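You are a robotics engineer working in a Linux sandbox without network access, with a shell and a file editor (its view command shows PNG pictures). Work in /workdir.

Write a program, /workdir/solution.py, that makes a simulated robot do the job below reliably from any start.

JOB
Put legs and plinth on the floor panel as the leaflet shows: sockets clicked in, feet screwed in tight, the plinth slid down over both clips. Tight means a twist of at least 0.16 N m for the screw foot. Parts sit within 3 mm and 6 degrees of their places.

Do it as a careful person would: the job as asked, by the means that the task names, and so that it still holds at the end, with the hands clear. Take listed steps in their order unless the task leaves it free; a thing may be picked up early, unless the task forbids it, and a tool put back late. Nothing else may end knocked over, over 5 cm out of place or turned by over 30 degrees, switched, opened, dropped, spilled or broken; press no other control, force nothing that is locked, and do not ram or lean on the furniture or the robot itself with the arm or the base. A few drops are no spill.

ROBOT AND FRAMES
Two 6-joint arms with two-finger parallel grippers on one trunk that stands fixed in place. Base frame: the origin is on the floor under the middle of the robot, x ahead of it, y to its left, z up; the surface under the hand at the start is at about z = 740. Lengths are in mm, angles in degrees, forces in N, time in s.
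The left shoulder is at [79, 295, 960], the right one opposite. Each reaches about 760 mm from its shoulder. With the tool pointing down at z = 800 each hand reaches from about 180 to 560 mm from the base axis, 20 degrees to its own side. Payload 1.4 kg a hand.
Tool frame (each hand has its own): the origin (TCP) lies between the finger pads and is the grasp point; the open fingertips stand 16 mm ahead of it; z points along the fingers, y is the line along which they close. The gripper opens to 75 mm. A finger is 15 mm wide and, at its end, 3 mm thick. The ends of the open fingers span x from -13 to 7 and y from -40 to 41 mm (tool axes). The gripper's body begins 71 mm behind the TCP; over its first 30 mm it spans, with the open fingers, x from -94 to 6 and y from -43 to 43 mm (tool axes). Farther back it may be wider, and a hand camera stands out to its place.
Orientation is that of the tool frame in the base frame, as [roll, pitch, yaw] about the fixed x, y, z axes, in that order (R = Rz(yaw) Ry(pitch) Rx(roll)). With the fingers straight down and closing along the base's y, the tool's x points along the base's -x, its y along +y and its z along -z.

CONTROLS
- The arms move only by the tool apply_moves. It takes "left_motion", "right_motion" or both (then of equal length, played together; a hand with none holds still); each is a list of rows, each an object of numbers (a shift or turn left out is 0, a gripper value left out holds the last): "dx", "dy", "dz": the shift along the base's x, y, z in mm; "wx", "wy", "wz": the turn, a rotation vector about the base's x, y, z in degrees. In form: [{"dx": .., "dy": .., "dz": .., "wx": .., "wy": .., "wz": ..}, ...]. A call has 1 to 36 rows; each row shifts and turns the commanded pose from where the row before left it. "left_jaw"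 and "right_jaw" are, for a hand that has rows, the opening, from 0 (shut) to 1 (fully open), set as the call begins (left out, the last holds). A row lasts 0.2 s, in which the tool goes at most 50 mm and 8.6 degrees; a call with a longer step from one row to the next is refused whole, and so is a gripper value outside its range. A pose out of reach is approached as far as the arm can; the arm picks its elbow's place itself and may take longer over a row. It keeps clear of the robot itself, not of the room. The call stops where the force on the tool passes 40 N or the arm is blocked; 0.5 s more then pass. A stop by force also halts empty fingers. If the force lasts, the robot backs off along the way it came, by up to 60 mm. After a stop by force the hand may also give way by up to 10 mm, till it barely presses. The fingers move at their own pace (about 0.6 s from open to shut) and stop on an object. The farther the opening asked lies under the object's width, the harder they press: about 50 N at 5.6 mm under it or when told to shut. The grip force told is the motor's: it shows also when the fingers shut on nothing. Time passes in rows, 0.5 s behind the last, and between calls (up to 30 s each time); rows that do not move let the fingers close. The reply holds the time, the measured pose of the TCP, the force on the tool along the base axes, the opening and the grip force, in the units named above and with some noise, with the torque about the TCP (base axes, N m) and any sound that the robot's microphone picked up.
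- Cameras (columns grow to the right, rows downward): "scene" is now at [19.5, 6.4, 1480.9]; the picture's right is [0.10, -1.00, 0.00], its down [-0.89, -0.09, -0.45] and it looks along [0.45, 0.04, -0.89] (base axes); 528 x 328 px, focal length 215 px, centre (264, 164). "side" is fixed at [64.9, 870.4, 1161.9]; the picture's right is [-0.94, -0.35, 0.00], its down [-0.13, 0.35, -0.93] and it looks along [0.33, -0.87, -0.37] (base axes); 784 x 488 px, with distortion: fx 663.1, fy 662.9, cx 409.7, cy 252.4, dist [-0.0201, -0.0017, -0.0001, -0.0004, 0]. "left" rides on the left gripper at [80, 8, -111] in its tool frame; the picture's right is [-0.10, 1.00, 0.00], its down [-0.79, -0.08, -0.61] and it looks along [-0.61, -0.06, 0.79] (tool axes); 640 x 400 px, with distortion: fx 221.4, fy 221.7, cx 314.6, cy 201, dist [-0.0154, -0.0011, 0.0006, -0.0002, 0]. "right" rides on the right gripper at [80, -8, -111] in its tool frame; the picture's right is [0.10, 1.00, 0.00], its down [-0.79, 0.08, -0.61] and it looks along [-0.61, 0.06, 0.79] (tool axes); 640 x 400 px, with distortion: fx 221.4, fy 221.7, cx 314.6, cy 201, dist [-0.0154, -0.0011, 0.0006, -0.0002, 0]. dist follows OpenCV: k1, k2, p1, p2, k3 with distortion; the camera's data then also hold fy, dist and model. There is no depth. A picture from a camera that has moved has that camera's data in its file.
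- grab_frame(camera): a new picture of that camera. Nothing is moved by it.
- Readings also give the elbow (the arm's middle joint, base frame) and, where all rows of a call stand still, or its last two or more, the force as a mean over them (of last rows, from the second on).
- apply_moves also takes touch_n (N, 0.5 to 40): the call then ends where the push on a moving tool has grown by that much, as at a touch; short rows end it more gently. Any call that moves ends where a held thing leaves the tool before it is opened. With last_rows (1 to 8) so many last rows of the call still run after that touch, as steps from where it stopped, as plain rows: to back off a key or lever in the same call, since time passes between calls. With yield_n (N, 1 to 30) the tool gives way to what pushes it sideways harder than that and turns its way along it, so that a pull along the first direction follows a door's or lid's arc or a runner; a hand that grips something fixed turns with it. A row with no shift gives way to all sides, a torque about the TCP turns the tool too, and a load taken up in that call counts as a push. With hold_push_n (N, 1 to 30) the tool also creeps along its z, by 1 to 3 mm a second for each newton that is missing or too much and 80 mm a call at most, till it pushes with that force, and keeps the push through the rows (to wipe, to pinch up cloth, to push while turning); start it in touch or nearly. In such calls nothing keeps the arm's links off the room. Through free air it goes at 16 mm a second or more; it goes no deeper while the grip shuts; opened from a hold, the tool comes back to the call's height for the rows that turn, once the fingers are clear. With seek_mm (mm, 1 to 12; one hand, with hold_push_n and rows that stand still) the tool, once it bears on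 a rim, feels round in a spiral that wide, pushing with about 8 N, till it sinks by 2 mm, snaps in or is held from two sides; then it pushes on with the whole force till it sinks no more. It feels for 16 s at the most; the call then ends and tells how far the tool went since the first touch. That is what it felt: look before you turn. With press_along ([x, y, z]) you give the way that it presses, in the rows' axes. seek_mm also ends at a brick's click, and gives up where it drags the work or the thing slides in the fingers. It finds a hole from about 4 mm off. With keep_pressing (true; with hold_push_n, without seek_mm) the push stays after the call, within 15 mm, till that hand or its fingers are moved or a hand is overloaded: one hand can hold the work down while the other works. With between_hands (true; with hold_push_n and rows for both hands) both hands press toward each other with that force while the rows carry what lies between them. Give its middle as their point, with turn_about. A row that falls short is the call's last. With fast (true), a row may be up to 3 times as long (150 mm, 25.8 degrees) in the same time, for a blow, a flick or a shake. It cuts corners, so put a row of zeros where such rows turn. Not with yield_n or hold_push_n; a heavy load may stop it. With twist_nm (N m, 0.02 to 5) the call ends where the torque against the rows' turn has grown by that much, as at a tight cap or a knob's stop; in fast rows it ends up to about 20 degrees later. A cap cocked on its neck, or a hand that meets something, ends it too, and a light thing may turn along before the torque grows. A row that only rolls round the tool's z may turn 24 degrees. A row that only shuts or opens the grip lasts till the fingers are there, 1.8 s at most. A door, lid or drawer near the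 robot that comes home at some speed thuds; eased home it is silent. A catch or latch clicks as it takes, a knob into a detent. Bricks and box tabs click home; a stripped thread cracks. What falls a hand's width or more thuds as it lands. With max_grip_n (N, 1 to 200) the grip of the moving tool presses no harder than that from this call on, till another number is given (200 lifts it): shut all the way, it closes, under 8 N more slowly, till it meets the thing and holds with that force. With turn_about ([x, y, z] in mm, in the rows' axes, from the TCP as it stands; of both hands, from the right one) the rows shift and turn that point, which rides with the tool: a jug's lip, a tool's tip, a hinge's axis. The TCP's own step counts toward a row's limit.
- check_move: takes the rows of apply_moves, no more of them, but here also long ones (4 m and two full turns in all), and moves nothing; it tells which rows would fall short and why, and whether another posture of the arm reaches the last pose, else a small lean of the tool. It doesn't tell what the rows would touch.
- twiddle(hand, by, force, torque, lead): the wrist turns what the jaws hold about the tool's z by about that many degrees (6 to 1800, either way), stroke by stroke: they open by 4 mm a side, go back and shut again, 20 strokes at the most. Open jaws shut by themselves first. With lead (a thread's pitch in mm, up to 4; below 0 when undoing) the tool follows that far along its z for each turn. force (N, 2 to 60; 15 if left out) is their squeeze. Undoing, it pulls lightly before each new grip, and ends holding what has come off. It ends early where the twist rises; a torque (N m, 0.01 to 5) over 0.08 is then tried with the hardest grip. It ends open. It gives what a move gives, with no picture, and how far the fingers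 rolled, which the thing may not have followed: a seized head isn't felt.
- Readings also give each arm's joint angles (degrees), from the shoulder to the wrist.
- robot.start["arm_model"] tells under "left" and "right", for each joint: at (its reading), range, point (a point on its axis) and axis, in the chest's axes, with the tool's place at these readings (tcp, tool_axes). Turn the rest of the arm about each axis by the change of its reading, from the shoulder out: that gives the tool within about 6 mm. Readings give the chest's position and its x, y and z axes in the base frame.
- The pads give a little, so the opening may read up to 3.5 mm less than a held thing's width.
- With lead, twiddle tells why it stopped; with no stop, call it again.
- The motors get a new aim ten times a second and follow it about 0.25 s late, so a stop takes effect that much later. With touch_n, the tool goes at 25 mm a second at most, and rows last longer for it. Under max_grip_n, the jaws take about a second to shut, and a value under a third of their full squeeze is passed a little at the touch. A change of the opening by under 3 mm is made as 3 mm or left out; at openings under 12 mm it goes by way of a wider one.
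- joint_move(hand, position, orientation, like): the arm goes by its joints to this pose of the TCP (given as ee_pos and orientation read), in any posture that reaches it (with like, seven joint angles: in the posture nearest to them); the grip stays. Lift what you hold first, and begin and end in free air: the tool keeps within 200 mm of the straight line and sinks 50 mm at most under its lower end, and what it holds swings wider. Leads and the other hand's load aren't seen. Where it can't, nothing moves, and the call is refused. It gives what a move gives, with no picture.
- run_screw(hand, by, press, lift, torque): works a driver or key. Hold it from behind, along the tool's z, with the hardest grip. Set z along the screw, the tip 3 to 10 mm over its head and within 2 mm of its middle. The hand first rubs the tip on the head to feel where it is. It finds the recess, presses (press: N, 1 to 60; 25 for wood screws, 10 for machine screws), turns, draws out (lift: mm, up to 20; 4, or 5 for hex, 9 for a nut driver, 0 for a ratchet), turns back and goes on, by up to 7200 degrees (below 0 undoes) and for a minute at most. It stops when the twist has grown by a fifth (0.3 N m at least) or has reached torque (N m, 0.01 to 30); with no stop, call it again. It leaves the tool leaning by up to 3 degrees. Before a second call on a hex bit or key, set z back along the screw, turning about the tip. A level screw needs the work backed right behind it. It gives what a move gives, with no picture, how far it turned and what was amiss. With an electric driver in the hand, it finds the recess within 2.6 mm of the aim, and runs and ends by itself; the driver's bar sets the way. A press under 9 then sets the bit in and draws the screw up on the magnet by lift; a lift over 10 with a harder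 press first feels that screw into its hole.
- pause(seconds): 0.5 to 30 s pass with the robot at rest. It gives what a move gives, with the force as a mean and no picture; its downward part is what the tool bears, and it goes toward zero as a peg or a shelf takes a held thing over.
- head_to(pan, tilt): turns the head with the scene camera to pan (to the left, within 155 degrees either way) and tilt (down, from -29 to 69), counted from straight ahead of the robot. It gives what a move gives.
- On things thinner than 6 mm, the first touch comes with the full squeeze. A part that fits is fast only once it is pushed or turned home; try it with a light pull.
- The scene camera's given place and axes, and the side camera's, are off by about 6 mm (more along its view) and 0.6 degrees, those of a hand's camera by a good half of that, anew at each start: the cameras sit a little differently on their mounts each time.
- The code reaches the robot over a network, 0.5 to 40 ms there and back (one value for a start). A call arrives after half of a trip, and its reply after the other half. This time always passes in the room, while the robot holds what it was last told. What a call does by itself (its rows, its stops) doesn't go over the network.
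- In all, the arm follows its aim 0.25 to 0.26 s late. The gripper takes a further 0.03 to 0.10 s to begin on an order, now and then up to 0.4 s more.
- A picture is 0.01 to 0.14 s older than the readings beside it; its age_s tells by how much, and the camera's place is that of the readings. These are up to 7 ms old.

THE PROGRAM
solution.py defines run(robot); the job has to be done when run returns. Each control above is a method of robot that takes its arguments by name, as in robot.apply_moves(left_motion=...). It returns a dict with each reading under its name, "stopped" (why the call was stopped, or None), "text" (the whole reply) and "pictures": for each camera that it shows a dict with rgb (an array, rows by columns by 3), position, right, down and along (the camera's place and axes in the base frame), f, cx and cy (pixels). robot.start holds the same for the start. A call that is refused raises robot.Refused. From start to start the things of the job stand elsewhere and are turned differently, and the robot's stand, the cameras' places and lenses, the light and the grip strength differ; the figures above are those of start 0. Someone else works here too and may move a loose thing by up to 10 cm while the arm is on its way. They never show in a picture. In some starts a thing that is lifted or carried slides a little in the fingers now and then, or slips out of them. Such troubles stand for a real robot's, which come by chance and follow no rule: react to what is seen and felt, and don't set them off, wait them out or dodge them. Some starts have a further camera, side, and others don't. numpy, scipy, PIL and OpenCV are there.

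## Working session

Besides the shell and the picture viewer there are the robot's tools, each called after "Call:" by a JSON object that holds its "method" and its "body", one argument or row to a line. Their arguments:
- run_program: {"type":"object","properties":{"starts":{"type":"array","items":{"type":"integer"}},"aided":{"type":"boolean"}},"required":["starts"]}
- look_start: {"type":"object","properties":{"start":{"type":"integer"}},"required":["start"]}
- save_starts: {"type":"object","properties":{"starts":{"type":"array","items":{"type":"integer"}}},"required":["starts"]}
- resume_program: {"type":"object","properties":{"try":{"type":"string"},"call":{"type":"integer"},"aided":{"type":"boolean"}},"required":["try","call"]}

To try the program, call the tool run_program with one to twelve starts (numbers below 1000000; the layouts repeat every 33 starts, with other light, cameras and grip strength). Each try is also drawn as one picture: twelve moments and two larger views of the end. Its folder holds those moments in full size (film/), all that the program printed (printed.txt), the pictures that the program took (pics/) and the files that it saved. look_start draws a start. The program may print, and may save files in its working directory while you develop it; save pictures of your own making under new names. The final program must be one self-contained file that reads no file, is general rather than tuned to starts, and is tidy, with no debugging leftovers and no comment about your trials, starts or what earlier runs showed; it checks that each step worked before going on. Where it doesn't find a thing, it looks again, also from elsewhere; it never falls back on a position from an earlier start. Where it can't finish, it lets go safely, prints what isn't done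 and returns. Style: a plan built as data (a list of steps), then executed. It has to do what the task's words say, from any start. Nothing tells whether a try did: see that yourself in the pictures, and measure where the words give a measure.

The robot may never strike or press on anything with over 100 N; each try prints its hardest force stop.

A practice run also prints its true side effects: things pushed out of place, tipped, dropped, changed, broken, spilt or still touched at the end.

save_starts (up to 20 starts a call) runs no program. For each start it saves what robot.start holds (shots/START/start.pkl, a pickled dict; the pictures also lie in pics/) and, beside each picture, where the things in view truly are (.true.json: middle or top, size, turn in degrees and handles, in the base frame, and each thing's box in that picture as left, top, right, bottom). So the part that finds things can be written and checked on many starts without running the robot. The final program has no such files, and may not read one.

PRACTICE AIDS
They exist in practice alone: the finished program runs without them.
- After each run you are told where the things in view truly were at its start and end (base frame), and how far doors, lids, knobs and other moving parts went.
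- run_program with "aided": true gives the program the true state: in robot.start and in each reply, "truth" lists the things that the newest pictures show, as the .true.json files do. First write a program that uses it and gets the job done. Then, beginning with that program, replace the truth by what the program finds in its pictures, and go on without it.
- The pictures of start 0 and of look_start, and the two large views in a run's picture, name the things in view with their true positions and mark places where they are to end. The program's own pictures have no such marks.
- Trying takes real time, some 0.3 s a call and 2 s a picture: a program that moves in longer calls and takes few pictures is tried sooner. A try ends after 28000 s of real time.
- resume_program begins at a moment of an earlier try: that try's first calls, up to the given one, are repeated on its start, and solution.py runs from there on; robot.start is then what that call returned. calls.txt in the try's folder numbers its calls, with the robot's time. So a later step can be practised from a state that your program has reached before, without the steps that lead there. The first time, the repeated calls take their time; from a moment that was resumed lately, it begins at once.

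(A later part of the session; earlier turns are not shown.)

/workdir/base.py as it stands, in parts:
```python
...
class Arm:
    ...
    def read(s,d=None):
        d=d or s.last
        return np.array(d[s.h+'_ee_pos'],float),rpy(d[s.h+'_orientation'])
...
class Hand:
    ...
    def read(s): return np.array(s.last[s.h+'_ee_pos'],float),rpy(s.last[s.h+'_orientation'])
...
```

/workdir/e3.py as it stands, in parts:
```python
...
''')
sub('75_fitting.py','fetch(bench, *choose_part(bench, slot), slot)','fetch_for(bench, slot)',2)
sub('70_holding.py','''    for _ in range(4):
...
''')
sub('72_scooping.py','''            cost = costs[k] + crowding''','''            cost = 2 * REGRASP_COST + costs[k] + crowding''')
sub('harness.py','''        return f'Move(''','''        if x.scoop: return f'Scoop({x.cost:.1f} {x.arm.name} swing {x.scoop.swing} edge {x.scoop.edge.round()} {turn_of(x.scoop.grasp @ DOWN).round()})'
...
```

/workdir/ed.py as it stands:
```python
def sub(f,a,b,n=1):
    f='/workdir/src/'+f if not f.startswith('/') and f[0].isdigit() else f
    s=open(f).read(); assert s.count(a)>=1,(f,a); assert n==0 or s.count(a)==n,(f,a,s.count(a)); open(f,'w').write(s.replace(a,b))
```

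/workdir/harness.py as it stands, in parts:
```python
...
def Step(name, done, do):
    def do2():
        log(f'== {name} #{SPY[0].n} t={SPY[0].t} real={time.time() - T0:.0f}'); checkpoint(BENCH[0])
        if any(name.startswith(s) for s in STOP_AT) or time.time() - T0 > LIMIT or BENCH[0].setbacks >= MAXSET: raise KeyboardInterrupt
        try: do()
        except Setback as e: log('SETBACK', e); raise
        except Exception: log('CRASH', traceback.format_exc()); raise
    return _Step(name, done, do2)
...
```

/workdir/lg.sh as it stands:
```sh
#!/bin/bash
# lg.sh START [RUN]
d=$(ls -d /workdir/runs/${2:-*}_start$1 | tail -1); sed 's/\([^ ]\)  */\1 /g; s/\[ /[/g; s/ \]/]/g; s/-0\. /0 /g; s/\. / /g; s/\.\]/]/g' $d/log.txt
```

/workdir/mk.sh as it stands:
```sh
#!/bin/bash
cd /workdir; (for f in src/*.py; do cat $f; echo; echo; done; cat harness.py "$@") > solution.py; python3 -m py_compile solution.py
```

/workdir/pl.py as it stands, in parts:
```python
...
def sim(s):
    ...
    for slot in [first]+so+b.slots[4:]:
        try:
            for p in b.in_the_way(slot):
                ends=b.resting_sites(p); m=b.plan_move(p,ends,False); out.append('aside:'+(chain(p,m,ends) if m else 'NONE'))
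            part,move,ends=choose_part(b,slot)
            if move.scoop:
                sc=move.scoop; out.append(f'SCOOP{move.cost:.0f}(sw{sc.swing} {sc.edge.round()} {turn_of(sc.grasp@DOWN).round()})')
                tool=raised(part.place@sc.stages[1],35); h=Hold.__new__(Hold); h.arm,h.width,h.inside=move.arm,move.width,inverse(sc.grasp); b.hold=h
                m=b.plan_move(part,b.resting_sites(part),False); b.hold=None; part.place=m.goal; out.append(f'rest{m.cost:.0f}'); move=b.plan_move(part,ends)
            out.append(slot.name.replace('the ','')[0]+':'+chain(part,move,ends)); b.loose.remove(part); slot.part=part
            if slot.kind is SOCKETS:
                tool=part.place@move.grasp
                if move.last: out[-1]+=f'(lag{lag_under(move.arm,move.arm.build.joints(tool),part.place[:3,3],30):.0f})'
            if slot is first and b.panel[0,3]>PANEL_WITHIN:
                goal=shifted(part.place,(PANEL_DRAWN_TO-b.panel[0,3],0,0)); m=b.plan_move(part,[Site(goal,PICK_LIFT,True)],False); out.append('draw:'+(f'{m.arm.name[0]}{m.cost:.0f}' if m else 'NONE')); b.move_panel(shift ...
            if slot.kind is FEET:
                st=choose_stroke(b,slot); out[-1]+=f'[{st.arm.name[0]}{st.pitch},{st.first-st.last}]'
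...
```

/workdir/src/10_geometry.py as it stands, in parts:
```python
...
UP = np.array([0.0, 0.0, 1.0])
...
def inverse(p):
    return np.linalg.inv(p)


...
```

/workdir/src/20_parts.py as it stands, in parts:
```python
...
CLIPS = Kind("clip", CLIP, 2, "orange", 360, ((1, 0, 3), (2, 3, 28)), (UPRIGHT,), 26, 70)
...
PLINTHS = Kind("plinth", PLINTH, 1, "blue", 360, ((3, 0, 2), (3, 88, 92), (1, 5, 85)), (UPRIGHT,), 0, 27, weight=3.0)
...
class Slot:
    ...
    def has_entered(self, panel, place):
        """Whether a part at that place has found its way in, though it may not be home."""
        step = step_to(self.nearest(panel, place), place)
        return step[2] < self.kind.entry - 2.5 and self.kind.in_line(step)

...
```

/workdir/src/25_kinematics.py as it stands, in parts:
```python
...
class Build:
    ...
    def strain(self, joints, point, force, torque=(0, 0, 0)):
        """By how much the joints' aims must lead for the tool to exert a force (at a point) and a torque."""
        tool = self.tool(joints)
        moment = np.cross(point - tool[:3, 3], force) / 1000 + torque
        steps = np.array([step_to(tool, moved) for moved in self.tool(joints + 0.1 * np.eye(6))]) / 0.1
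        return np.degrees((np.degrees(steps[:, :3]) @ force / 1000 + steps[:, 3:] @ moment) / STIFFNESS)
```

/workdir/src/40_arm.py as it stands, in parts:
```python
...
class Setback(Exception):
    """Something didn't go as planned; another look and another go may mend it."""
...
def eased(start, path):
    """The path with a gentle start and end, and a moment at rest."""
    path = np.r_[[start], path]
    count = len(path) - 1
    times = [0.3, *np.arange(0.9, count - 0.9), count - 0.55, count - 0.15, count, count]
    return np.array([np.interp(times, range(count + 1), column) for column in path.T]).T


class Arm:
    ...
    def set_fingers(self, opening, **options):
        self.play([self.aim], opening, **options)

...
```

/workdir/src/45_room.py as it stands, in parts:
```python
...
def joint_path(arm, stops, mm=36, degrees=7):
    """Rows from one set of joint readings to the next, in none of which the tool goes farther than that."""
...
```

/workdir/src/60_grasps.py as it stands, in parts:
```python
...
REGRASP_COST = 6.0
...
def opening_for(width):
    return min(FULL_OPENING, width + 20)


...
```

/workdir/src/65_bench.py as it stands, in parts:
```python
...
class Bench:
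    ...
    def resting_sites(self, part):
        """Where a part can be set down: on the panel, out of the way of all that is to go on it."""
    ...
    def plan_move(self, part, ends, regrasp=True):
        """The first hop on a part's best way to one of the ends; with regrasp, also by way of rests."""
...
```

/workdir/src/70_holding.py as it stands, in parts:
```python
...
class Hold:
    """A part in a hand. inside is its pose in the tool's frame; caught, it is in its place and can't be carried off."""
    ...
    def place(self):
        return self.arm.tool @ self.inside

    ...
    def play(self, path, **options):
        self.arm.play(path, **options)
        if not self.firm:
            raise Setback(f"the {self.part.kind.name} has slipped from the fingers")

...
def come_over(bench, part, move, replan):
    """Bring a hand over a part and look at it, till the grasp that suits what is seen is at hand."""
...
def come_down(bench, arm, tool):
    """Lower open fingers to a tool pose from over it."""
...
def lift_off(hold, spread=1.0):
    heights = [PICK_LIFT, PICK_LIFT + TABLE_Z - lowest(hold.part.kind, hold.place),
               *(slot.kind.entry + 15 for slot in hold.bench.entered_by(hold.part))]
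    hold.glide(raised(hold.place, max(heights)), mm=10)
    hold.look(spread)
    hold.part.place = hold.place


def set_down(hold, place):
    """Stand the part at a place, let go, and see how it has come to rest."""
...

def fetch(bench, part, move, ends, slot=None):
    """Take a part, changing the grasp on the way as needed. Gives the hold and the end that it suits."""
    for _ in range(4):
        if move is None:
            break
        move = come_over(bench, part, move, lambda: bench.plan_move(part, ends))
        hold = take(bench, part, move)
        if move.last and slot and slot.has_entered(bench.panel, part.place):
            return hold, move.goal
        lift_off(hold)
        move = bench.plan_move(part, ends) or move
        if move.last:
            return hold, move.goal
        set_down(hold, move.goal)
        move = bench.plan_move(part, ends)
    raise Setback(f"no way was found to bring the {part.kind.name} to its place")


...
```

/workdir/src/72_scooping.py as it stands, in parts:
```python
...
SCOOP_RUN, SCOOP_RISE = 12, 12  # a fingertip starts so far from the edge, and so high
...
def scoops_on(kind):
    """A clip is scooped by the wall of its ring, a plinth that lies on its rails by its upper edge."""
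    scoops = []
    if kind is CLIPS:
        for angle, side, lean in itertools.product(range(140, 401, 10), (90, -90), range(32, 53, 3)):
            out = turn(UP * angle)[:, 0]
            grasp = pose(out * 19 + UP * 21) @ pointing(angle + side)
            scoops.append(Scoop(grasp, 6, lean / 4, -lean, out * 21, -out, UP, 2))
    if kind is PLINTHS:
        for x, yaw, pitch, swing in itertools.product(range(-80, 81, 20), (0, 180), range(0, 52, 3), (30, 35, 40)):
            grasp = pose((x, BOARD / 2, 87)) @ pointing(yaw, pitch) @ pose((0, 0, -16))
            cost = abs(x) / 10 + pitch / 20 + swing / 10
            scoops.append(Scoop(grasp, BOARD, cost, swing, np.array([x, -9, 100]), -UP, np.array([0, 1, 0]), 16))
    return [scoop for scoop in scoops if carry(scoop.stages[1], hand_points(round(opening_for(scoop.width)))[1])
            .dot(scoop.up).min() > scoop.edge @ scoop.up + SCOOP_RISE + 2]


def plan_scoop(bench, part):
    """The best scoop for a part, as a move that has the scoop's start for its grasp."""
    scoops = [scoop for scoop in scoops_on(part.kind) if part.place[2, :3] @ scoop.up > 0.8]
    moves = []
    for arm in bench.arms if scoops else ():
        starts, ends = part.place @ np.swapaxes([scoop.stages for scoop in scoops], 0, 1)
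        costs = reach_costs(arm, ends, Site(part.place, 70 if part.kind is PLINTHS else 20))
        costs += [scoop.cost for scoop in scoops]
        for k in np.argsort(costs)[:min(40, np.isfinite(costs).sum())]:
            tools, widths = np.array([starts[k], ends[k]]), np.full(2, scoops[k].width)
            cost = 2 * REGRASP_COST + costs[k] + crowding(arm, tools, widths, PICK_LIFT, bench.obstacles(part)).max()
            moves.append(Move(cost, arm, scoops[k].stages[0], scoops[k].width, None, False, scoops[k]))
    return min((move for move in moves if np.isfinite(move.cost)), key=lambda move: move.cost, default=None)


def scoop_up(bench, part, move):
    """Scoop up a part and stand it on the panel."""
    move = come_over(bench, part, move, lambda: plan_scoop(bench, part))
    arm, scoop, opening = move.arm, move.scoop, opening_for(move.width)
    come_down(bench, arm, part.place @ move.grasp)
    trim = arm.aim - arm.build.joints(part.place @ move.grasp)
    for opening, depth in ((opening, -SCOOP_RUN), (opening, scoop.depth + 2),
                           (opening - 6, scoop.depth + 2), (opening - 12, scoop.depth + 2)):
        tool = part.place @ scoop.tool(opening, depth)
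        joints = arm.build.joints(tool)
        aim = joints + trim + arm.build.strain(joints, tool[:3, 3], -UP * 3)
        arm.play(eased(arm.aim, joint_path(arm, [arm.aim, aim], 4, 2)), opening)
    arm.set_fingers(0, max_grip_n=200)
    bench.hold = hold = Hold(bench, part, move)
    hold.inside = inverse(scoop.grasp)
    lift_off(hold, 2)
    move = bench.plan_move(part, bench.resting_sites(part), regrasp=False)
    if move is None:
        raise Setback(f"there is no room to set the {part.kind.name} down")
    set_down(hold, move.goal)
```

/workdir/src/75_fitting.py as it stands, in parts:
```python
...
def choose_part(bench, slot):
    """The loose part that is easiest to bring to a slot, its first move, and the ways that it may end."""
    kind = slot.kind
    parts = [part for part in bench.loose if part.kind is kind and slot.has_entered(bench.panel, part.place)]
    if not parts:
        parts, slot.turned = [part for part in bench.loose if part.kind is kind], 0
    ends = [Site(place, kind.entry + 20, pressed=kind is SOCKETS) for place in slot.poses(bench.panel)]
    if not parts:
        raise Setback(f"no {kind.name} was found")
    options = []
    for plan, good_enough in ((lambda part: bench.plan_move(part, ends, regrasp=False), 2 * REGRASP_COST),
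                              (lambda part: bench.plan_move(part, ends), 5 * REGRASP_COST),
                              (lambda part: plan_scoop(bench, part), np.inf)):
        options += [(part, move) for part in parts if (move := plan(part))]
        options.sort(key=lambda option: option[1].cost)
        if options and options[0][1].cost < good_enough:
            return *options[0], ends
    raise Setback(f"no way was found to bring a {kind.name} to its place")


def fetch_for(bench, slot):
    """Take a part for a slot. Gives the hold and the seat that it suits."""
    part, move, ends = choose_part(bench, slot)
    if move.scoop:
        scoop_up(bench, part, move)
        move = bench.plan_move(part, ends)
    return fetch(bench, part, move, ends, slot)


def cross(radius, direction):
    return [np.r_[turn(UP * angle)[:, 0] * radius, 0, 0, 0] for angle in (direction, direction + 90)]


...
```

```bash
cd /workdir && cat > e4.py <<'EOF'
from ed import sub
import re
s=open('src/72_scooping.py').read()
i=s.index('def scoop_up(')
s=s[:i]+'''def scoop_up(bench, part, move):
    """Come down before a part, slide a fingertip up to it, and shut the fingers while that one stays on the table."""
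    arm, scoop, opening = move.arm, move.scoop, opening_for(move.width)
    come_down(bench, arm, part.place @ move.grasp)
    trim = arm.aim - arm.build.joints(part.place @ move.grasp)
    for less, depth in ((0, -SCOOP_RUN), (0, scoop.depth), (6, scoop.depth), (12, scoop.depth)):
        tool = part.place @ scoop.tool(opening - less, depth)
        joints = arm.build.joints(tool)
        aim = joints + trim + arm.build.strain(joints, tool[:3, 3], -UP * 3)
        arm.play(eased(arm.aim, joint_path(arm, [arm.aim, aim], 4, 2)), opening - less)
    arm.set_fingers(0, max_grip_n=200)
    bench.hold = Hold(bench, part, move)
    bench.hold.inside = inverse(scoop.grasp)
    return bench.hold
'''
s=s.replace('out * 21, -out, UP, 2))','out * 21, -out, UP, 3))').replace('np.array([0, 1, 0]), 16))','np.array([0, 1, 0]), 18))')
h=open('src/70_holding.py').read()
j=h.index('def fetch(')
open('src/70_holding.py','w').write(h[:j].rstrip()+'\n')
open('src/72_scooping.py','w').write(s)
open('src/73_fetching.py','w').write('''# ---------------------------------------------------------------- fetching a part


def plan_way(bench, part, ends):
    """A part's first move on its way to one of the ends. It is scooped up if plain grasps are very awkward."""
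    moves = [bench.plan_move(part, ends)]
    if moves[0] is None or moves[0].cost > 5 * REGRASP_COST:
        moves.append(plan_scoop(bench, part))
    return min(filter(None, moves), key=lambda move: move.cost, default=None)


def fetch(bench, part, move, ends, slot=None):
    """Take a part, changing the grasp on the way as needed. Gives the hold and the end that it suits."""
    for _ in range(4):
        if move is None:
            break
        move = come_over(bench, part, move, lambda: plan_way(bench, part, ends))
        hold = (scoop_up if move.scoop else take)(bench, part, move)
        if move.last and slot and slot.has_entered(bench.panel, part.place):
            return hold, move.goal
        lift_off(hold, 2 if move.scoop else 1)
        move = bench.plan_move(part, ends) or move
        if move.last:
            return hold, move.goal
        set_down(hold, move.goal)
        move = plan_way(bench, part, ends)
    raise Setback(f"no way was found to bring the {part.kind.name} to its place")


def put_aside(bench, part):
    """Move a loose part to where it is out of the way."""
    ends = bench.resting_sites(part)
    set_down(*fetch(bench, part, plan_way(bench, part, ends), ends))
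''')
sub('72_scooping.py','scoops[k].width, None, False, scoops[k])','scoops[k].width, part.place, False, scoops[k])')
s=open('src/75_fitting.py').read()
i=s.index('    options = []\n    for plan, good_enough'); j=s.index('def cross(')
s=s[:i]+'''    for direct in (True, False):
        moves = [bench.plan_move(part, ends, regrasp=False) if direct else plan_way(bench, part, ends) for part in parts]
        options = sorted((option for option in zip(parts, moves) if option[1]), key=lambda option: option[1].cost)
        if options and (not direct or options[0][1].cost < 2 * REGRASP_COST):
            return *options[0], ends
    raise Setback(f"no way was found to bring a {kind.name} to its place")


'''+s[j:]
s=s.replace('fetch_for(bench, slot)','fetch(bench, *choose_part(bench, slot), slot)')
open('src/75_fitting.py','w').write(s)
sub('pl.py','''m=b.plan_move(part,b.resting_sites(part),False); b.hold=None; part.place=m.goal; out.append(f'rest{m.cost:.0f}'); move=b.plan_move(part,ends)''','''m=b.plan_move(part,ends); b.hold=None; out.append(f'then{m.cost:.0f}{m.last}'); part.place=m.goal; move=m if m.last else b.plan_move(part,ends)''')
EOF
python3 e4.py && python3 pl.py 9 10 11 17 20 2>&1 | cut -c1-400
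cat > ov.py <<'EOF'
def assembly_steps(bench):
    done = []
    def go():
        done.append(1)
        parts = [p for p in bench.loose if p.kind is PLINTHS and p.place[2, 1] > .8] or sorted((p for p in bench.loose if p.kind is CLIPS), key=lambda p: -p.place[0, 3])
        for part in parts:
            ends = bench.resting_sites(part)
            set_down(*fetch(bench, part, plan_scoop(bench, part), ends))
    return [Step('scoop', lambda: len(done) > 0, go)]
EOF
./mk.sh ov.py
```

```text
9 x420 (17s) s:l9(lag120) draw:r3 s:l6(lag72) s:l18>r8 aside:l8 s:l10(lag115) t:l3 t:l5 t:l7 t:r13 SCOOP34(sw-50 [20.  7.  0.] [ -0.  -0. -70.]) then18False c:l9 
     FAIL clip 2: no way was found to bring a clip to its place [([673.0, -269.0, 756.0], 36)]
     p:r12 f:l6[l20,140] f:r4[r30,120] f:r6[l0,200] f:r5[r0,200]
10 x420 (19s) s:l5(lag83) draw:l3 s:l8(lag94) s:l21>l7 s:l44>r14 t:l5 t:l3 t:l5 t:l8 c:r14 SCOOP29(sw-38 [-20.   7.   0.] [ 0. -0. 70.]) then19False c:r10 p:r3 f:r5[r40,120] f:r4[r0,200] f:r8[l20,140] f:r5[l0,200]
11 x436 (18s) s:l5(lag100) s:l5(lag56) s:l20>r8 s:l17(lag126) t:l4 t:l6 t:l3 t:l6 c:r22>l10 c:r24>r11 SCOOP33(sw40 [-20  -9 100] [  0. -42.   0.]) then32False p:l24>r14 f:l7[l30,130] f:r5[r30,130] f:r5[l0,200] f:r3[r0,200]
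17 x420 (25s) s:l5(lag99) draw:r4 aside:l7 s:l3(lag59) s:l16(lag163) s:l15(lag129) t:l3 t:l6 t:r11 t:l27>l7 c:r27>l10 SCOOP28(sw-38 [16. 13.  0.] [  0.  -0. 130.]) then20False c:r11 p:r12 f:l6[l20,150] f:r5[r30,120] f:r5[l0,200] f:r5[r0,200]
20 x442 (17s) s:l3(lag54) s:l6(lag104) s:l7(lag107) s:l23>r11 t:l4 t:l6 t:l3 t:l31>l11 c:r22>l10 c:r19 SCOOP28(sw40 [  0  -9 100] [  0. -36.   0.]) then18False p:l10 f:l7[l30,140] f:r5[r30,120] f:r5[l0,200] f:r3[r0,200]
```

Call:
{"method": "run_program", "body": {
  "starts": [9,11,10,20],
  "aided": true
}}

```text
start 9: the program ran to its end; ended at 261 s after 113 calls; force stops 0; side effects: none; picture: runs/035_start9/film.png
truly, at the start (base frame, mm): floor panel middle [510.0, 50.0, 749.0], turned -90.0 degrees; leg tube middle [394.0, 438.0, 794.0], turned -90.0 degrees; plinth clip middle [760.0, -170.0, 747.0], turned 6.0 degrees; leg tube middle [474.0, 272.0, 795.0], turned -90.0 degrees; plinth clip middle [670.0, -266.0, 753.0], turned -17.0 degrees; leg tube middle [536.0, 184.0, 774.0], turned 180.0 degrees; leg tube middle [674.0, 309.0, 785.0], turned 65.0 degrees; short plinth middle [510.0, -353.0, 799.0], turned 0.0 degrees; leg socket middle [498.0, 448.0, 767.0], turned -176.0 degrees; leg socket middle [606.0, 458.0, 768.0], turned 76.0 degrees; leg socket middle [445.0, 358.0, 768.0], turned -90.0 degrees; leg socket middle [575.0, 358.0, 768.0], turned -90.0 degrees; screw foot middle [412.0, -145.0, 770.0], turned 7.0 degrees; screw foot middle [585.0, -244.0, 770.0], turned -151.0 degrees; screw foot middle [505.0, -173.0, 771.0], turned -90.0 degrees; screw foot middle [497.0, -288.0, 770.0], turned 172.0 degrees
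truly, at the end (base frame, mm): floor panel middle [510.0, 50.0, 749.0], turned -90.0 degrees; leg tube middle [394.0, 438.0, 794.0], turned -90.0 degrees; plinth clip middle [420.0, 48.0, 765.0], turned 66.0 degrees; leg tube middle [474.0, 272.0, 795.0], turned -90.0 degrees; plinth clip middle [498.0, -36.0, 765.0], turned -120.0 degrees; leg tube middle [536.0, 184.0, 774.0], turned 180.0 degrees; leg tube middle [674.0, 309.0, 785.0], turned 65.0 degrees; short plinth middle [510.0, -353.0, 799.0], turned 0.0 degrees; leg socket middle [498.0, 448.0, 767.0], turned -176.0 degrees; leg socket middle [606.0, 458.0, 768.0], turned 76.0 degrees; leg socket middle [445.0, 358.0, 768.0], turned -90.0 degrees; leg socket middle [575.0, 358.0, 768.0], turned -90.0 degrees; screw foot middle [412.0, -145.0, 770.0], turned 7.0 degrees; screw foot middle [574.0, -247.0, 770.0], turned -150.0 degrees; screw foot middle [505.0, -173.0, 771.0], turned -90.0 degrees; screw foot middle [497.0, -288.0, 770.0], turned 172.0 degrees
Not done: socket 1, socket 2, socket 3, socket 4, tube 1, tube 2, tube 3, tube 4, clip 1, clip 2, the plinth, foot 1, foot 2, foot 3, foot 4.

start 11: the program ran to its end; ended at 265 s after 106 calls; force stops 0; side effects: none; picture: runs/035_start11/film.png
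truly, at the start (base frame, mm): floor panel middle [437.0, 43.0, 749.0], turned -92.0 degrees; leg tube middle [310.0, 394.0, 794.0], turned 34.0 degrees; plinth clip middle [585.0, -177.0, 756.0], turned -133.0 degrees; leg tube middle [380.0, 238.0, 794.0], turned -163.0 degrees; plinth clip middle [533.0, -291.0, 756.0], turned -178.0 degrees; leg tube middle [518.0, 313.0, 794.0], turned 116.0 degrees; leg tube middle [632.0, 274.0, 785.0], turned 39.0 degrees; short plinth middle [537.0, -466.0, 753.0], turned -170.0 degrees; leg socket middle [383.0, 444.0, 768.0], turned -86.0 degrees; leg socket middle [569.0, 457.0, 767.0], turned -170.0 degrees; leg socket middle [390.0, 358.0, 768.0], turned -86.0 degrees; leg socket middle [605.0, 364.0, 763.0], turned 50.0 degrees; screw foot middle [368.0, -173.0, 771.0], turned -90.0 degrees; screw foot middle [368.0, -260.0, 771.0], turned -90.0 degrees; screw foot middle [485.0, -205.0, 770.0], turned 84.0 degrees; screw foot middle [461.0, -290.0, 770.0], turned 27.0 degrees
truly, at the end (base frame, mm): floor panel middle [437.0, 43.0, 749.0], turned -92.0 degrees; leg tube middle [310.0, 394.0, 794.0], turned 34.0 degrees; plinth clip middle [585.0, -177.0, 756.0], turned -133.0 degrees; leg tube middle [380.0, 238.0, 794.0], turned -163.0 degrees; plinth clip middle [533.0, -291.0, 756.0], turned -178.0 degrees; leg tube middle [518.0, 313.0, 794.0], turned 116.0 degrees; leg tube middle [632.0, 274.0, 785.0], turned 39.0 degrees; short plinth middle [537.0, -468.0, 753.0], turned -170.0 degrees; leg socket middle [383.0, 444.0, 768.0], turned -86.0 degrees; leg socket middle [569.0, 457.0, 767.0], turned -170.0 degrees; leg socket middle [390.0, 358.0, 768.0], turned -86.0 degrees; leg socket middle [605.0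, 364.0, 763.0], turned 50.0 degrees; screw foot middle [368.0, -173.0, 771.0], turned -90.0 degrees; screw foot middle [368.0, -260.0, 771.0], turned -90.0 degrees; screw foot middle [485.0, -205.0, 770.0], turned 84.0 degrees; screw foot middle [461.0, -290.0, 770.0], turned 27.0 degrees
scoop: something is in the fingers' way
Not done: socket 1, socket 2, socket 3, socket 4, tube 1, tube 2, tube 3, tube 4, clip 1, clip 2, the plinth, foot 1, foot 2, foot 3, foot 4.

start 10: the program ran to its end; ended at 308 s after 127 calls; force stops 0; side effects: none; picture: runs/035_start10/film.png
truly, at the start (base frame, mm): floor panel middle [538.0, 44.0, 749.0], turned -178.0 degrees; leg tube middle [365.0, 355.0, 794.0], turned 114.0 degrees; plinth clip middle [723.0, -172.0, 747.0], turned -145.0 degrees; leg tube middle [452.0, 243.0, 794.0], turned 165.0 degrees; plinth clip middle [619.0, -243.0, 756.0], turned -31.0 degrees; leg tube middle [564.0, 320.0, 794.0], turned -171.0 degrees; leg tube middle [708.0, 263.0, 785.0], turned 129.0 degrees; short plinth middle [510.0, -353.0, 799.0], turned 0.0 degrees; leg socket middle [448.0, 492.0, 763.0], turned 46.0 degrees; leg socket middle [672.0, 455.0, 763.0], turned -131.0 degrees; leg socket middle [495.0, 383.0, 767.0], turned 21.0 degrees; leg socket middle [684.0, 348.0, 758.0], turned -15.0 degrees; screw foot middle [418.0, -173.0, 771.0], turned -90.0 degrees; screw foot middle [411.0, -291.0, 770.0], turned 164.0 degrees; screw foot middle [505.0, -173.0, 771.0], turned -90.0 degrees; screw foot middle [505.0, -260.0, 771.0], turned -90.0 degrees
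truly, at the end (base frame, mm): floor panel middle [538.0, 44.0, 749.0], turned -178.0 degrees; leg tube middle [365.0, 355.0, 794.0], turned 114.0 degrees; plinth clip middle [583.0, -194.0, 756.0], turned -135.0 degrees; leg tube middle [452.0, 243.0, 794.0], turned 165.0 degrees; plinth clip middle [619.0, -243.0, 756.0], turned -31.0 degrees; leg tube middle [564.0, 320.0, 794.0], turned -171.0 degrees; leg tube middle [708.0, 263.0, 785.0], turned 129.0 degrees; short plinth middle [510.0, -353.0, 799.0], turned 0.0 degrees; leg socket middle [448.0, 492.0, 763.0], turned 46.0 degrees; leg socket middle [672.0, 455.0, 763.0], turned -131.0 degrees; leg socket middle [495.0, 383.0, 767.0], turned 21.0 degrees; leg socket middle [684.0, 348.0, 758.0], turned -15.0 degrees; screw foot middle [418.0, -173.0, 771.0], turned -90.0 degrees; screw foot middle [411.0, -290.0, 770.0], turned 164.0 degrees; screw foot middle [505.0, -173.0, 771.0], turned -90.0 degrees; screw foot middle [505.0, -260.0, 771.0], turned -90.0 degrees
scoop: the clip isn't where it was
Not done: socket 1, socket 2, socket 3, socket 4, tube 1, tube 2, tube 3, tube 4, clip 1, clip 2, the plinth, foot 1, foot 2, foot 3, foot 4.

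start 20: the program ran to its end; ended at 311 s after 123 calls; force stops 0; side effects: none; picture: runs/035_start20/film.png
truly, at the start (base frame, mm): floor panel middle [436.0, 47.0, 749.0], turned -88.0 degrees; leg tube middle [314.0, 481.0, 794.0], turned 151.0 degrees; plinth clip middle [708.0, -212.0, 747.0], turned 51.0 degrees; leg tube middle [424.0, 272.0, 795.0], turned -90.0 degrees; plinth clip middle [551.0, -240.0, 756.0], turned -72.0 degrees; leg tube middle [496.0, 272.0, 795.0], turned -90.0 degrees; leg tube middle [707.0, 292.0, 756.0], turned -88.0 degrees; short plinth middle [545.0, -464.0, 753.0], turned 179.0 degrees; leg socket middle [395.0, 445.0, 768.0], turned -90.0 degrees; leg socket middle [604.0, 473.0, 763.0], turned 52.0 degrees; leg socket middle [395.0, 358.0, 768.0], turned -90.0 degrees; leg socket middle [525.0, 358.0, 768.0], turned -90.0 degrees; screw foot middle [368.0, -173.0, 771.0], turned -90.0 degrees; screw foot middle [368.0, -260.0, 771.0], turned -90.0 degrees; screw foot middle [455.0, -173.0, 771.0], turned -90.0 degrees; screw foot middle [455.0, -260.0, 771.0], turned -90.0 degrees
truly, at the end (base frame, mm): floor panel middle [436.0, 47.0, 749.0], turned -88.0 degrees; leg tube middle [314.0, 481.0, 794.0], turned 151.0 degrees; plinth clip middle [708.0, -212.0, 747.0], turned 51.0 degrees; leg tube middle [424.0, 272.0, 795.0], turned -90.0 degrees; plinth clip middle [551.0, -240.0, 756.0], turned -72.0 degrees; leg tube middle [496.0, 272.0, 795.0], turned -90.0 degrees; leg tube middle [707.0, 292.0, 756.0], turned -88.0 degrees; short plinth middle [545.0, -460.0, 753.0], turned -180.0 degrees; leg socket middle [395.0, 445.0, 768.0], turned -90.0 degrees; leg socket middle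 [604.0, 473.0, 763.0], turned 52.0 degrees; leg socket middle [395.0, 358.0, 768.0], turned -90.0 degrees; leg socket middle [525.0, 358.0, 768.0], turned -90.0 degrees; screw foot middle [368.0, -173.0, 771.0], turned -90.0 degrees; screw foot middle [368.0, -260.0, 771.0], turned -90.0 degrees; screw foot middle [455.0, -173.0, 771.0], turned -90.0 degrees; screw foot middle [455.0, -260.0, 771.0], turned -90.0 degrees
scoop: the right arm was stopped: stopped in row 2 (right hand): the held thing left the tool; the commanded pose is now the measured one
Not done: socket 1, socket 2, socket 3, socket 4, tube 1, tube 2, tube 3, tube 4, clip 1, clip 2, the plinth, foot 1, foot 2, foot 3, foot 4.
```

```bash
cd /workdir && for s in 9 10 11 20; do echo "--- $s"; ./lg.sh $s 035 | sed -n '/== scoop/,$p' | grep -v "^      \|^ [a-z]*<" | cut -c1-230 | head -22; done; for s in 11 20; do echo; sed 's/  */ /g' runs/035_start$s/trace.txt | awk '$1>=63 && $1<=82' | cut -c1-200; done
```

```text
--- 9
== scoop #65 t=162.7 real=229
plan_scoop #65 Scoop(33.5 right swing -50 edge [21 -4 0] [0 0 80])
confirm #67 True clip<[763.3 -162.2 737.2] y-173 t1> 0.71/135[2 1 -2 1 -5 0] 0.72/135[1 0 -1 0 -1 0] 0.63/126[1 0 -1 0 -1 -1] 0.61/131[1 0 -1 0 -1 0] TRUE d[4 0 -3] y6 t0
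scoop_up( clip<[763.3 -162.2 737.2] y-173 t1> Scoop(33.5 right swing -50 edge [21 -4 0] [0 0 80]) ) #67
lift_off #77 0.06/102[0 0 0 0 0 0] 0.80/94[0 0 0 0 0 0] 0.81/98[0 0 0 2 0 -1] 0.78/97[0 0 0 0 0 0] TRUE d[5 -3 -2] y18 t49
plan_move #77 Move(3.4 right w6 at goal [0 -3 -38] <[421.1 52.5 758] y-120 t0> last)
set_down( <[421.1 52.5 758] y-120 t0> ) #77
 confirm #88 True clip<[419.2 50.1 757.1] y-114 t0> 0.81/133[-1 1 0 0 -1 6] 0.81/133[0 0 0 0 0 0] 0.64/151[0 0 0 0 0 -15] 0.61/153[0 0 0 0 0 1] TRUE d[6 -1 -1] y66 t0
plan_scoop #88 Scoop(30.1 right swing -38 edge [18 10 0] [0 0 -60])
confirm #90 True clip<[673.7 -260.4 744.6] y163 t18> 0.71/145[2 -1 -1 0 0 -2] 0.71/144[0 0 0 0 0 0] 0.56/137[0 0 0 0 0 2] 0.56/137[0 0 0 -1 0 -1] TRUE d[4 -2 -1] y-17 t17
scoop_up( clip<[673.7 -260.4 744.6] y163 t18> Scoop(30.1 right swing -38 edge [18 10 0] [0 0 -60]) ) #90
lift_off #101 0.07/159[0 -1 0 -1 0 -2] 0.55/157[0 0 0 0 0 0] 0.63/99[0 0 0 -1 -1 0] 0.60/106[0 0 0 -1 0 -1] TRUE d[5 -2 -1] y-18 t23
plan_move #101 Move(5.1 right w6 at goal [3 -10 -4] <[509.9 -40.6 758] y60 t0> last)
set_down( <[509.9 -40.6 758] y60 t0> ) #101
 confirm #112 True clip<[509.1 -40.8 756.8] y60 t0> 0.76/166[-1 1 -1 1 0 0] 0.76/166[0 0 0 0 0 0] 0.70/135[0 0 0 0 0 -2] 0.56/166[0 0 0 0 0 -4] TRUE d[4 -1 -1] y-120 t0
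free_hands( ) #112
free_hands( ) #112
END #113 t=261.3 real=318
--- 10
== scoop #61 t=114.2 real=171
plan_scoop #61 Scoop(29.7 right swing -41 edge [-18 10 0] [0 0 -120])
confirm #63 True clip<[727.5 -173 738.4] y35 t1> 0.79/143[2 0 -1 2 -4 0] 0.80/143[0 0 0 0 -1 0] 0.66/128[1 0 -1 0 -1 0] 0.62/133[1 0 -1 0 -1 0] TRUE d[0 6 -2] y-145 t0
scoop_up( clip<[727.5 -173 738.4] y35 t1> Scoop(29.7 right swing -41 edge [-18 10 0] [0 0 -120]) ) #63
lift_off #73 0.11/147[0 -3 1 1 0 -1] 0.69/148[0 0 0 0 0 0] 0.69/104[0 0 0 0 0 0] 0.75/95[0 0 0 0 0 0] TRUE d[1 5 -0] y-139 t43
plan_move #73 None
set_down( <[725.6 -173.3 739.6] y35 t5> ) #73
 confirm #85 True clip<[571.4 -201.2 748.5] y35 t1> 0.70/168[0 0 -1 0 -4 0] 0.70/168[0 0 0 0 0 0] 0.60/143[0 0 0 0 0 2] 0.73/114[0 0 0 0 0 1] TRUE d[1 3 -1] y-145 t0
plan_move #85 Move(9.1 right w42 at goal [7 -19 42] <[458 56 758] y92 t0> last)
confirm #87 False clip<[571.4 -201.2 748.5] y35 t1> 0.20/129[4 2 2 -1 1 -5] 0.23/141[-1 1 -2 -1 1 -3] 0.24/146[6 2 2 -1 0 -2] 0.29/133[6 3 2 -1 0 4] TRUE d[-16 0 -1] y-135 t0
SETBACK the clip isn't where it was
== find the panel and the parts #87 t=198.9 real=268
free_hands( ) #87
confirm #126 True tube<[360.6 360.2 748.5] y53 t1> 0.63/573[0 0 0 0 0 -2] 0.31/571[0 0 0 0 0 7] 0.61/576[0 0 0 0 0 13] 0.63/568[0 0 0 0 0 -19] TRUE d[-5 5 -0] y114 t0
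confirm #126 True foot<[417.5 -167.9 748.2] y111 t1> 0.62/508[0 0 -1 0 0 0] TRUE d[0 5 -2] y-90 t0
confirm #126 True tube<[707.1 270.5 738.3] y-50 t0> 0.67/284[-2 1 0 0 0 1] 0.48/275[-1 0 1 0 -1 -12] 0.67/284[0 0 0 0 0 19] 0.67/284[0 0 0 0 0 -18] TRUE d[-1 7 -2] y129 t0
confirm #126 True foot<[410.9 -285.9 748.1] y-151 t2> 0.69/304[0 -1 0 -1 0 1] TRUE d[0 4 -1] y164 t2
confirm #126 True socket<[487.4 386.7 761] y-158 t23> 0.66/749[0 0 -1 0 0 0] 0.45/743[0 0 0 4 2 10] 0.42/744[0 0 0 -2 0 -4] 0.42/760[0 0 0 0 0 0] TRUE d[-5 5 1] y21 t23
confirm #126 True socket<[441.9 494.1 756.7] y47 t22> 0.61/690[1 0 0 0 0 0] 0.44/707[0 0 0 1 2 7] 0.43/652[0 0 0 0 2 6] 0.42/677[0 0 0 0 -1 -1] TRUE d[-5 5 1] y46 t22
confirm #126 True socket<[666.6 462.7 755.7] y50 t11> 0.64/428[2 1 -1 0 -1 0] 0.50/422[0 0 0 0 0 3] 0.49/428[0 0 0 -1 3 -14] 0.47/417[0 0 0 -1 1 -5] TRUE d[-5 6 0] y-131 t11
confirm #126 True tube<[561.8 325.4 748] y-51 t1> 0.68/433[0 -1 0 0 0 0] 0.41/431[-1 -1 2 1 -1 1] 0.68/432[0 0 0 0 0 18] 0.68/434[0 0 0 0 0 -19] TRUE d[-3 5 -1] y-171 t0
confirm #126 True tube<[449.4 246.5 747.7] y-14 t0> 0.65/626[0 0 1 0 -1 1] 0.36/629[-1 1 -1 0 0 -9] 0.62/622[0 0 0 0 0 6] 0.63/628[0 0 0 0 0 -17] TRUE d[-3 4 -1] y165 t0
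--- 11
== scoop #61 t=117.2 real=164
plan_scoop #61 Scoop(32.2 right swing 40 edge [-20 -9 100] [0 -42 0])
confirm #63 True plinth<[529.4 -413.5 750.6] y10 t90> 0.71/129[1 -1 3 0 0 0] 0.43/214[0 0 0 0 0 0] 0.71/128[0 0 0 0 0 0] 0.47/197[0 0 0 0 0 0] TRUE d[1 3 1] y-170 t90
scoop_up( plinth<[529.4 -413.5 750.6] y10 t90> Scoop(32.2 right swing 40 edge [-20 -9 100] [0 -42 0]) ) #63
SETBACK something is in the fingers' way
== find the panel and the parts #66 t=157.5 real=189
free_hands( ) #66
confirm #105 True foot<[484.3 -197.4 748.1] y132 t2> P0.75/1637[1 0 0 0 0 0] 0.72/404[0 1 0 0 0 0] TRUE d[0 7 -1] y84 t1
confirm #105 True foot<[366.9 -166.6 749.6] y-173 t1> 0.66/331[1 0 0 0 1 -1] TRUE d[-1 6 -0] y-90 t0
confirm #105 True tube<[309.5 400 747.9] y94 t1> 0.63/537[-1 0 1 0 0 0] 0.32/531[1 2 -2 -3 2 16] 0.63/537[0 0 0 0 0 20] 0.62/537[0 0 0 0 0 -18] TRUE d[-1 6 -1] y34 t0
confirm #105 True foot<[366.8 -252.9 748.5] y111 t2> 0.74/335[0 0 0 0 1 -1] TRUE d[-1 7 -2] y-90 t0
confirm #105 True foot<[459.6 -282.2 748.9] y-66 t4> 0.66/396[0 0 0 0 -1 -1] TRUE d[-1 6 -0] y27 t2
confirm #105 True tube<[380.1 243.1 748.2] y138 t0> 0.63/558[0 1 1 0 0 1] 0.32/574[-2 0 1 0 -2 -13] 0.61/563[0 0 0 0 0 5] 0.62/555[0 0 0 0 0 -16] TRUE d[0 5 -1] y-163 t0
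confirm #105 True socket<[564.4 462 760.5] y10 t24> 0.63/466[0 0 0 0 0 0] 0.46/467[0 -1 0 0 1 4] 0.48/452[0 0 0 -4 1 -8] 0.43/449[0 0 0 0 0 3] TRUE d[-2 6 0] y-170 t23
confirm #105 True socket<[388.9 363.5 760.6] y94 t0> 0.61/699[0 1 0 0 0 0] 0.34/697[1 0 0 0 -1 6] 0.35/688[0 0 0 0 -1 18] 0.34/682[0 0 0 0 -1 -7] TRUE d[-1 6 0] y-86 t0
confirm #105 True tube<[518.4 318.4 747.9] y-5 t1> 0.61/463[0 -1 -1 0 0 -5] 0.38/460[-1 1 -1 -2 0 -12] 0.61/465[0 0 0 0 0 18] 0.61/463[0 0 0 0 0 -18] TRUE d[0 5 -1] y116 t0
confirm #105 True socket<[382 450 760.7] y94 t1> 0.60/735[-1 0 0 -1 0 0] 0.33/710[0 0 0 0 -1 6] 0.35/705[0 0 0 1 -1 -18] 0.34/697[0 0 0 1 0 -7] TRUE d[-1 6 0] y-86 t0
confirm #105 True clip<[592.5 -174.4 747.7] y48 t1> 0.63/509[0 1 0 0 0 0] 0.63/509[0 0 0 0 0 0] 0.48/471[0 0 0 0 0 2] 0.47/476[-1 0 0 0 0 -1] TRUE d[2 8 -1] y-133 t0
confirm #105 True socket<[602.2 370.5 755.8] y-130 t11> 0.62/449[-1 0 0 0 0 1] 0.46/454[0 0 0 -1 1 -2] 0.45/461[0 0 0 -1 0 5] 0.45/457[-1 0 0 -1 2 -6] TRUE d[-2 5 0] y50 t11
confirm #105 True plinth<[528.1 -412.7 741.9] y10 t91> 0.52/935[-1 1 -9 1 0 0] 0.37/1333[0 0 0 0 0 0] 0.52/928[0 0 0 0 0 0] 0.37/1362[0 0 0 0 0 0] TRUE d[0 6 -9] y-170 t101
confirm #105 True tube<[631.2 279.6 739.6] y-141 t0> 0.53/346[-2 1 2 0 0 -1] 0.35/357[-1 1 0 -1 -1 5] 0.53/347[0 0 0 0 0 20] 0.53/348[0 0 0 0 0 -18] TRUE d[-1 5 -0] y39 t0
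confirm #105 True clip<[534 -292.2 748.1] y2 t1> 0.62/503[1 1 -1 0 0 1] 0.62/504[0 0 0 0 0 0] 0.57/424[0 0 0 0 0 -2] 0.55/440[0 0 0 0 0 2] TRUE d[1 7 -1] y-178 t0
--- 20
== scoop #70 t=170.4 real=236
plan_scoop #70 Scoop(27.5 right swing 40 edge [0 -9 100] [0 -36 0])
confirm #73 True plinth<[553.1 -411.9 749.3] y-2 t89> 0.74/131[1 0 2 -1 0 0] 0.49/200[-2 0 0 0 0 0] 0.74/131[0 0 0 0 0 0] 0.53/185[-1 0 0 0 0 0] TRUE d[7 2 0] y179 t90
scoop_up( plinth<[553.1 -411.9 749.3] y-2 t89> Scoop(27.5 right swing 40 edge [0 -9 100] [0 -36 0]) ) #73
   !! #82 stopped in row 2 (right hand): the held thing left the tool; the commanded pose is now the measured one None
SETBACK the right arm was stopped: stopped in row 2 (right hand): the held thing left the tool; the commanded pose is now the measured one
== find the panel and the parts #82 t=205.9 real=261
free_hands( ) #82
confirm #122 True foot<[461.3 -168.6 747.7] y142 t2> P0.74/1719[1 0 0 0 0 0] 0.69/424[0 1 0 0 0 0] TRUE d[7 4 -2] y-90 t0
confirm #122 True foot<[372.5 -256.4 747.4] y116 t2> 0.71/313[0 -1 0 0 0 0] TRUE d[5 3 -3] y-90 t0
confirm #122 True tube<[321 483.8 747.1] y91 t0> 0.53/560[-1 0 0 0 0 0] 0.31/540[-1 1 2 1 -1 4] 0.52/562[0 0 0 0 0 15] 0.53/560[0 0 0 0 0 -18] TRUE d[7 2 -2] y151 t0
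confirm #122 True plinth<[551.1 -409 748.2] y-0 t90> 0.76/845[-2 3 -1 1 0 1] 0.53/1225[0 0 0 0 0 0] 0.77/834[0 0 0 0 0 0] 0.52/1237[0 0 0 0 0 0] TRUE d[6 1 -2] y-180 t90
confirm #122 True foot<[372.9 -168.8 747.4] y87 t2> 0.69/433[-1 0 -1 0 1 0] TRUE d[6 4 -3] y-90 t0
confirm #122 True foot<[460.1 -257.6 748.1] y99 t2> 0.67/393[-1 -1 0 0 1 -1] TRUE d[6 2 -2] y-90 t0
confirm #122 True socket<[400.7 446.3 760.7] y90 t1> 0.57/785[-1 0 1 0 0 0] 0.35/768[0 0 0 0 0 0] 0.37/748[0 0 0 0 0 -17] 0.35/763[0 0 0 0 -1 -5] TRUE d[6 1 0] y-90 t0
confirm #122 True socket<[400.8 359.9 760.9] y-90 t0> 0.59/721[-1 1 0 0 0 0] 0.31/717[0 0 0 0 -1 -1] 0.30/718[1 0 0 0 -1 1] 0.32/710[0 0 0 0 -1 -2] TRUE d[6 2 1] y-90 t0
confirm #122 True socket<[607.6 473 755.1] y-129 t23> 0.58/447[-1 0 0 -1 0 -1] 0.44/430[0 0 0 1 1 2] 0.44/426[0 -1 0 2 1 10] 0.44/454[0 0 0 -1 0 -4] TRUE d[6 1 -1] y52 t22
confirm #122 True clip<[711.2 -205 738] y-128 t4> 0.58/350[1 0 0 0 1 0] 0.58/349[0 0 0 0 0 0] 0.43/371[0 0 0 -1 0 0] TRUE d[10 2 -2] y51 t0
confirm #122 True socket<[531.3 359.7 759.9] y90 t0> 0.61/439[0 0 0 0 0 0] 0.38/424[0 -1 0 -1 -1 6] 0.33/450[0 0 0 0 -1 1] 0.35/434[0 0 0 0 -1 -2] TRUE d[6 2 -0] y-90 t0
confirm #122 True tube<[503.3 272.8 748.5] y10 t0> 0.52/465[-1 0 0 0 0 0] 0.34/483[-2 1 -1 0 1 -8] 0.51/467[0 0 0 0 0 1] 0.51/468[0 0 0 0 0 -4] TRUE d[7 1 -2] y-90 t0
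confirm #122 True clip<[565.8 -235.3 747.7] y108 t1> 0.57/464[0 0 0 0 -1 0] 0.56/465[0 0 0 0 0 0] 0.41/449[-1 0 1 0 1 2] TRUE d[7 2 -1] y-72 t0
confirm #122 True tube<[667.3 292.6 755.6] y-88 t89> 0.44/280[-1 0 0 0 -1 -1] 0.33/284[1 0 1 12 -2 -1] 0.45/280[0 0 0 19 0 1] 0.45/281[0 0 0 -19 -1 0] TRUE d[5 2 0] y-88 t90

64 153.5 r 6 [501.3, -524.6, 800.3] F [-0.7, 0.2, 1.1] T [-0.04, -0.02, 0.02] o 36.0 
65 155.6 r 8 [502.7, -524.2, 782.7] F [-0.3, 0.5, 2.8] T [-0.03, 0.03, -0.02] o 35.8 
66 157.5 r 7 [501.6, -523.4, 804.7] F [-0.1, 0.5, 0.1] T [-0.02, -0.04, -0.01] o 36.0 
67 162.1 r 16 {'right_jaw': 1.0} [271.0, -439.7, 960.1] F [0.0, -0.4, 0.2] T [0.02, 0.0, -0.01] o 75.0 
68 167.1 l 22 {'left_jaw': 1.0} [389.1, 257.9, 944.8] F [-0.8, -0.4, -0.4] T [0.02, 0.0, -0.03] o 75.0 
70 171.1 l 17 {'left_jaw': 1.0} [301.2, 110.2, 944.9] F [-1.1, -0.1, 0.9] T [0.01, 0.04, 0.0] o 75.0 
72 176.8 l 26 {'left_jaw': 1.0} [394.4, 26.1, 950.5] F [-1.8, -0.3, -0.3] T [0.03, 0.02, 0.02] o 75.0 
74 181.7 l 20 {'left_jaw': 1.0} [274.2, 424.1, 961.8] F [0.7, 0.2, 0.0] T [-0.03, -0.02, 0.02] o 75.0 
75 186.3 r 20 {'right_jaw': 1.0} [289.5, -161.3, 983.3] F [0.4, -0.4, -1.0] T [-0.02, 0.01, -0.02] o 75.0 
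77 191.3 r 22 {'right_jaw': 1.0} [349.6, -76.9, 954.1] F [-1.5, -1.2, -0.7] T [0.0, -0.03, 0.05] o 75.0 
79 194.2 r 12 {'right_jaw': 1.0} [267.5, 1.0, 926.4] F [0.0, 0.2, 0.6] T [0.02, 0.0, 0.01] o 75.0 
81 199.1 r 17 {'right_jaw': 1.0} [472.7, -276.1, 933.4] F [-0.5, 0.3, 0.1] T [0.0, 0.0, 0.0] o 75.0 

63 155.4 l 17 {'left_jaw': 1.0} [573.4, 264.7, 948.5] F [-1.6, -0.2, -1.2] T [0.0, 0.01, -0.01] o 75.0 
65 161.4 l 27 {'left_jaw': 1.0} [664.3, 323.9, 965.0] F [-0.3, -0.1, -0.5] T [-0.01, 0.01, 0.01] o 75.0 
67 165.2 l 14 {'left_jaw': 1.0} [441.2, 237.2, 910.6] F [1.5, -0.6, 0.1] T [0.01, -0.01, 0.0] o 75.0 
69 170.4 l 23 {'left_jaw': 1.0} [459.0, 227.8, 959.6] F [-0.4, -0.4, 0.4] T [0.0, -0.03, -0.01] o 75.0 
71 185.9 l 17 {'left_jaw': 1.0} [263.0, 423.6, 960.0] F [0.0, -0.3, -0.3] T [0.02, 0.01, 0.02] o 75.0 
72 190.2 r 18 {'right_jaw': 0.48} [507.4, -535.6, 813.4] F [0.3, -0.4, -1.0] T [0.03, 0.03, -0.01] o 36.0 
74 192.3 r 6 [535.2, -529.0, 814.8] F [0.0, -1.0, 0.0] T [0.01, -0.04, -0.01] o 36.0 
75 194.5 r 8 [535.9, -531.8, 788.6] F [-1.1, 0.9, 1.4] T [-0.02, -0.03, -0.04] o 36.0 
76 195.4 r 1 [536.9, -530.3, 779.4] F [2.1, -3.3, -1.4] T [0.03, -0.04, -0.03] o 36.0 
77 196.1 r 1 [536.3, -530.1, 780.7] F [-0.9, 1.0, -0.4] T [0.01, -0.03, 0.0] o 36.0 
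78 196.9 r 1 [538.3, -530.7, 783.7] F [3.1, -3.0, -1.2] T [0.01, 0.0, 0.03] o 36.0 
79 199.8 r 12 {'right_jaw': 0.48} [536.5, -531.6, 772.6] F [0.3, -1.4, 3.9] T [-0.02, 0.07, -0.02] o 35.8 
80 203.0 r 13 {'right_jaw': 0.48} [537.9, -524.1, 771.9] F [-1.3, -3.9, 4.6] T [-0.13, 0.03, 0.01] o 35.9 
81 204.7 r 5 {'right_jaw': 0.4} [538.2, -519.3, 769.8] F [-1.6, -2.1, 3.5] T [-0.06, 0.0, -0.03] o 29.9 
82 205.9 r 5 {'right_jaw': 0.32} [539.2, -519.3, 773.6] F [3.1, -3.3, 0.0] T [0.09, -0.03, -0.02] o 25.2 stopped in row 2 (right hand): the held thing left the tool; the commanded pose is now the meas
```

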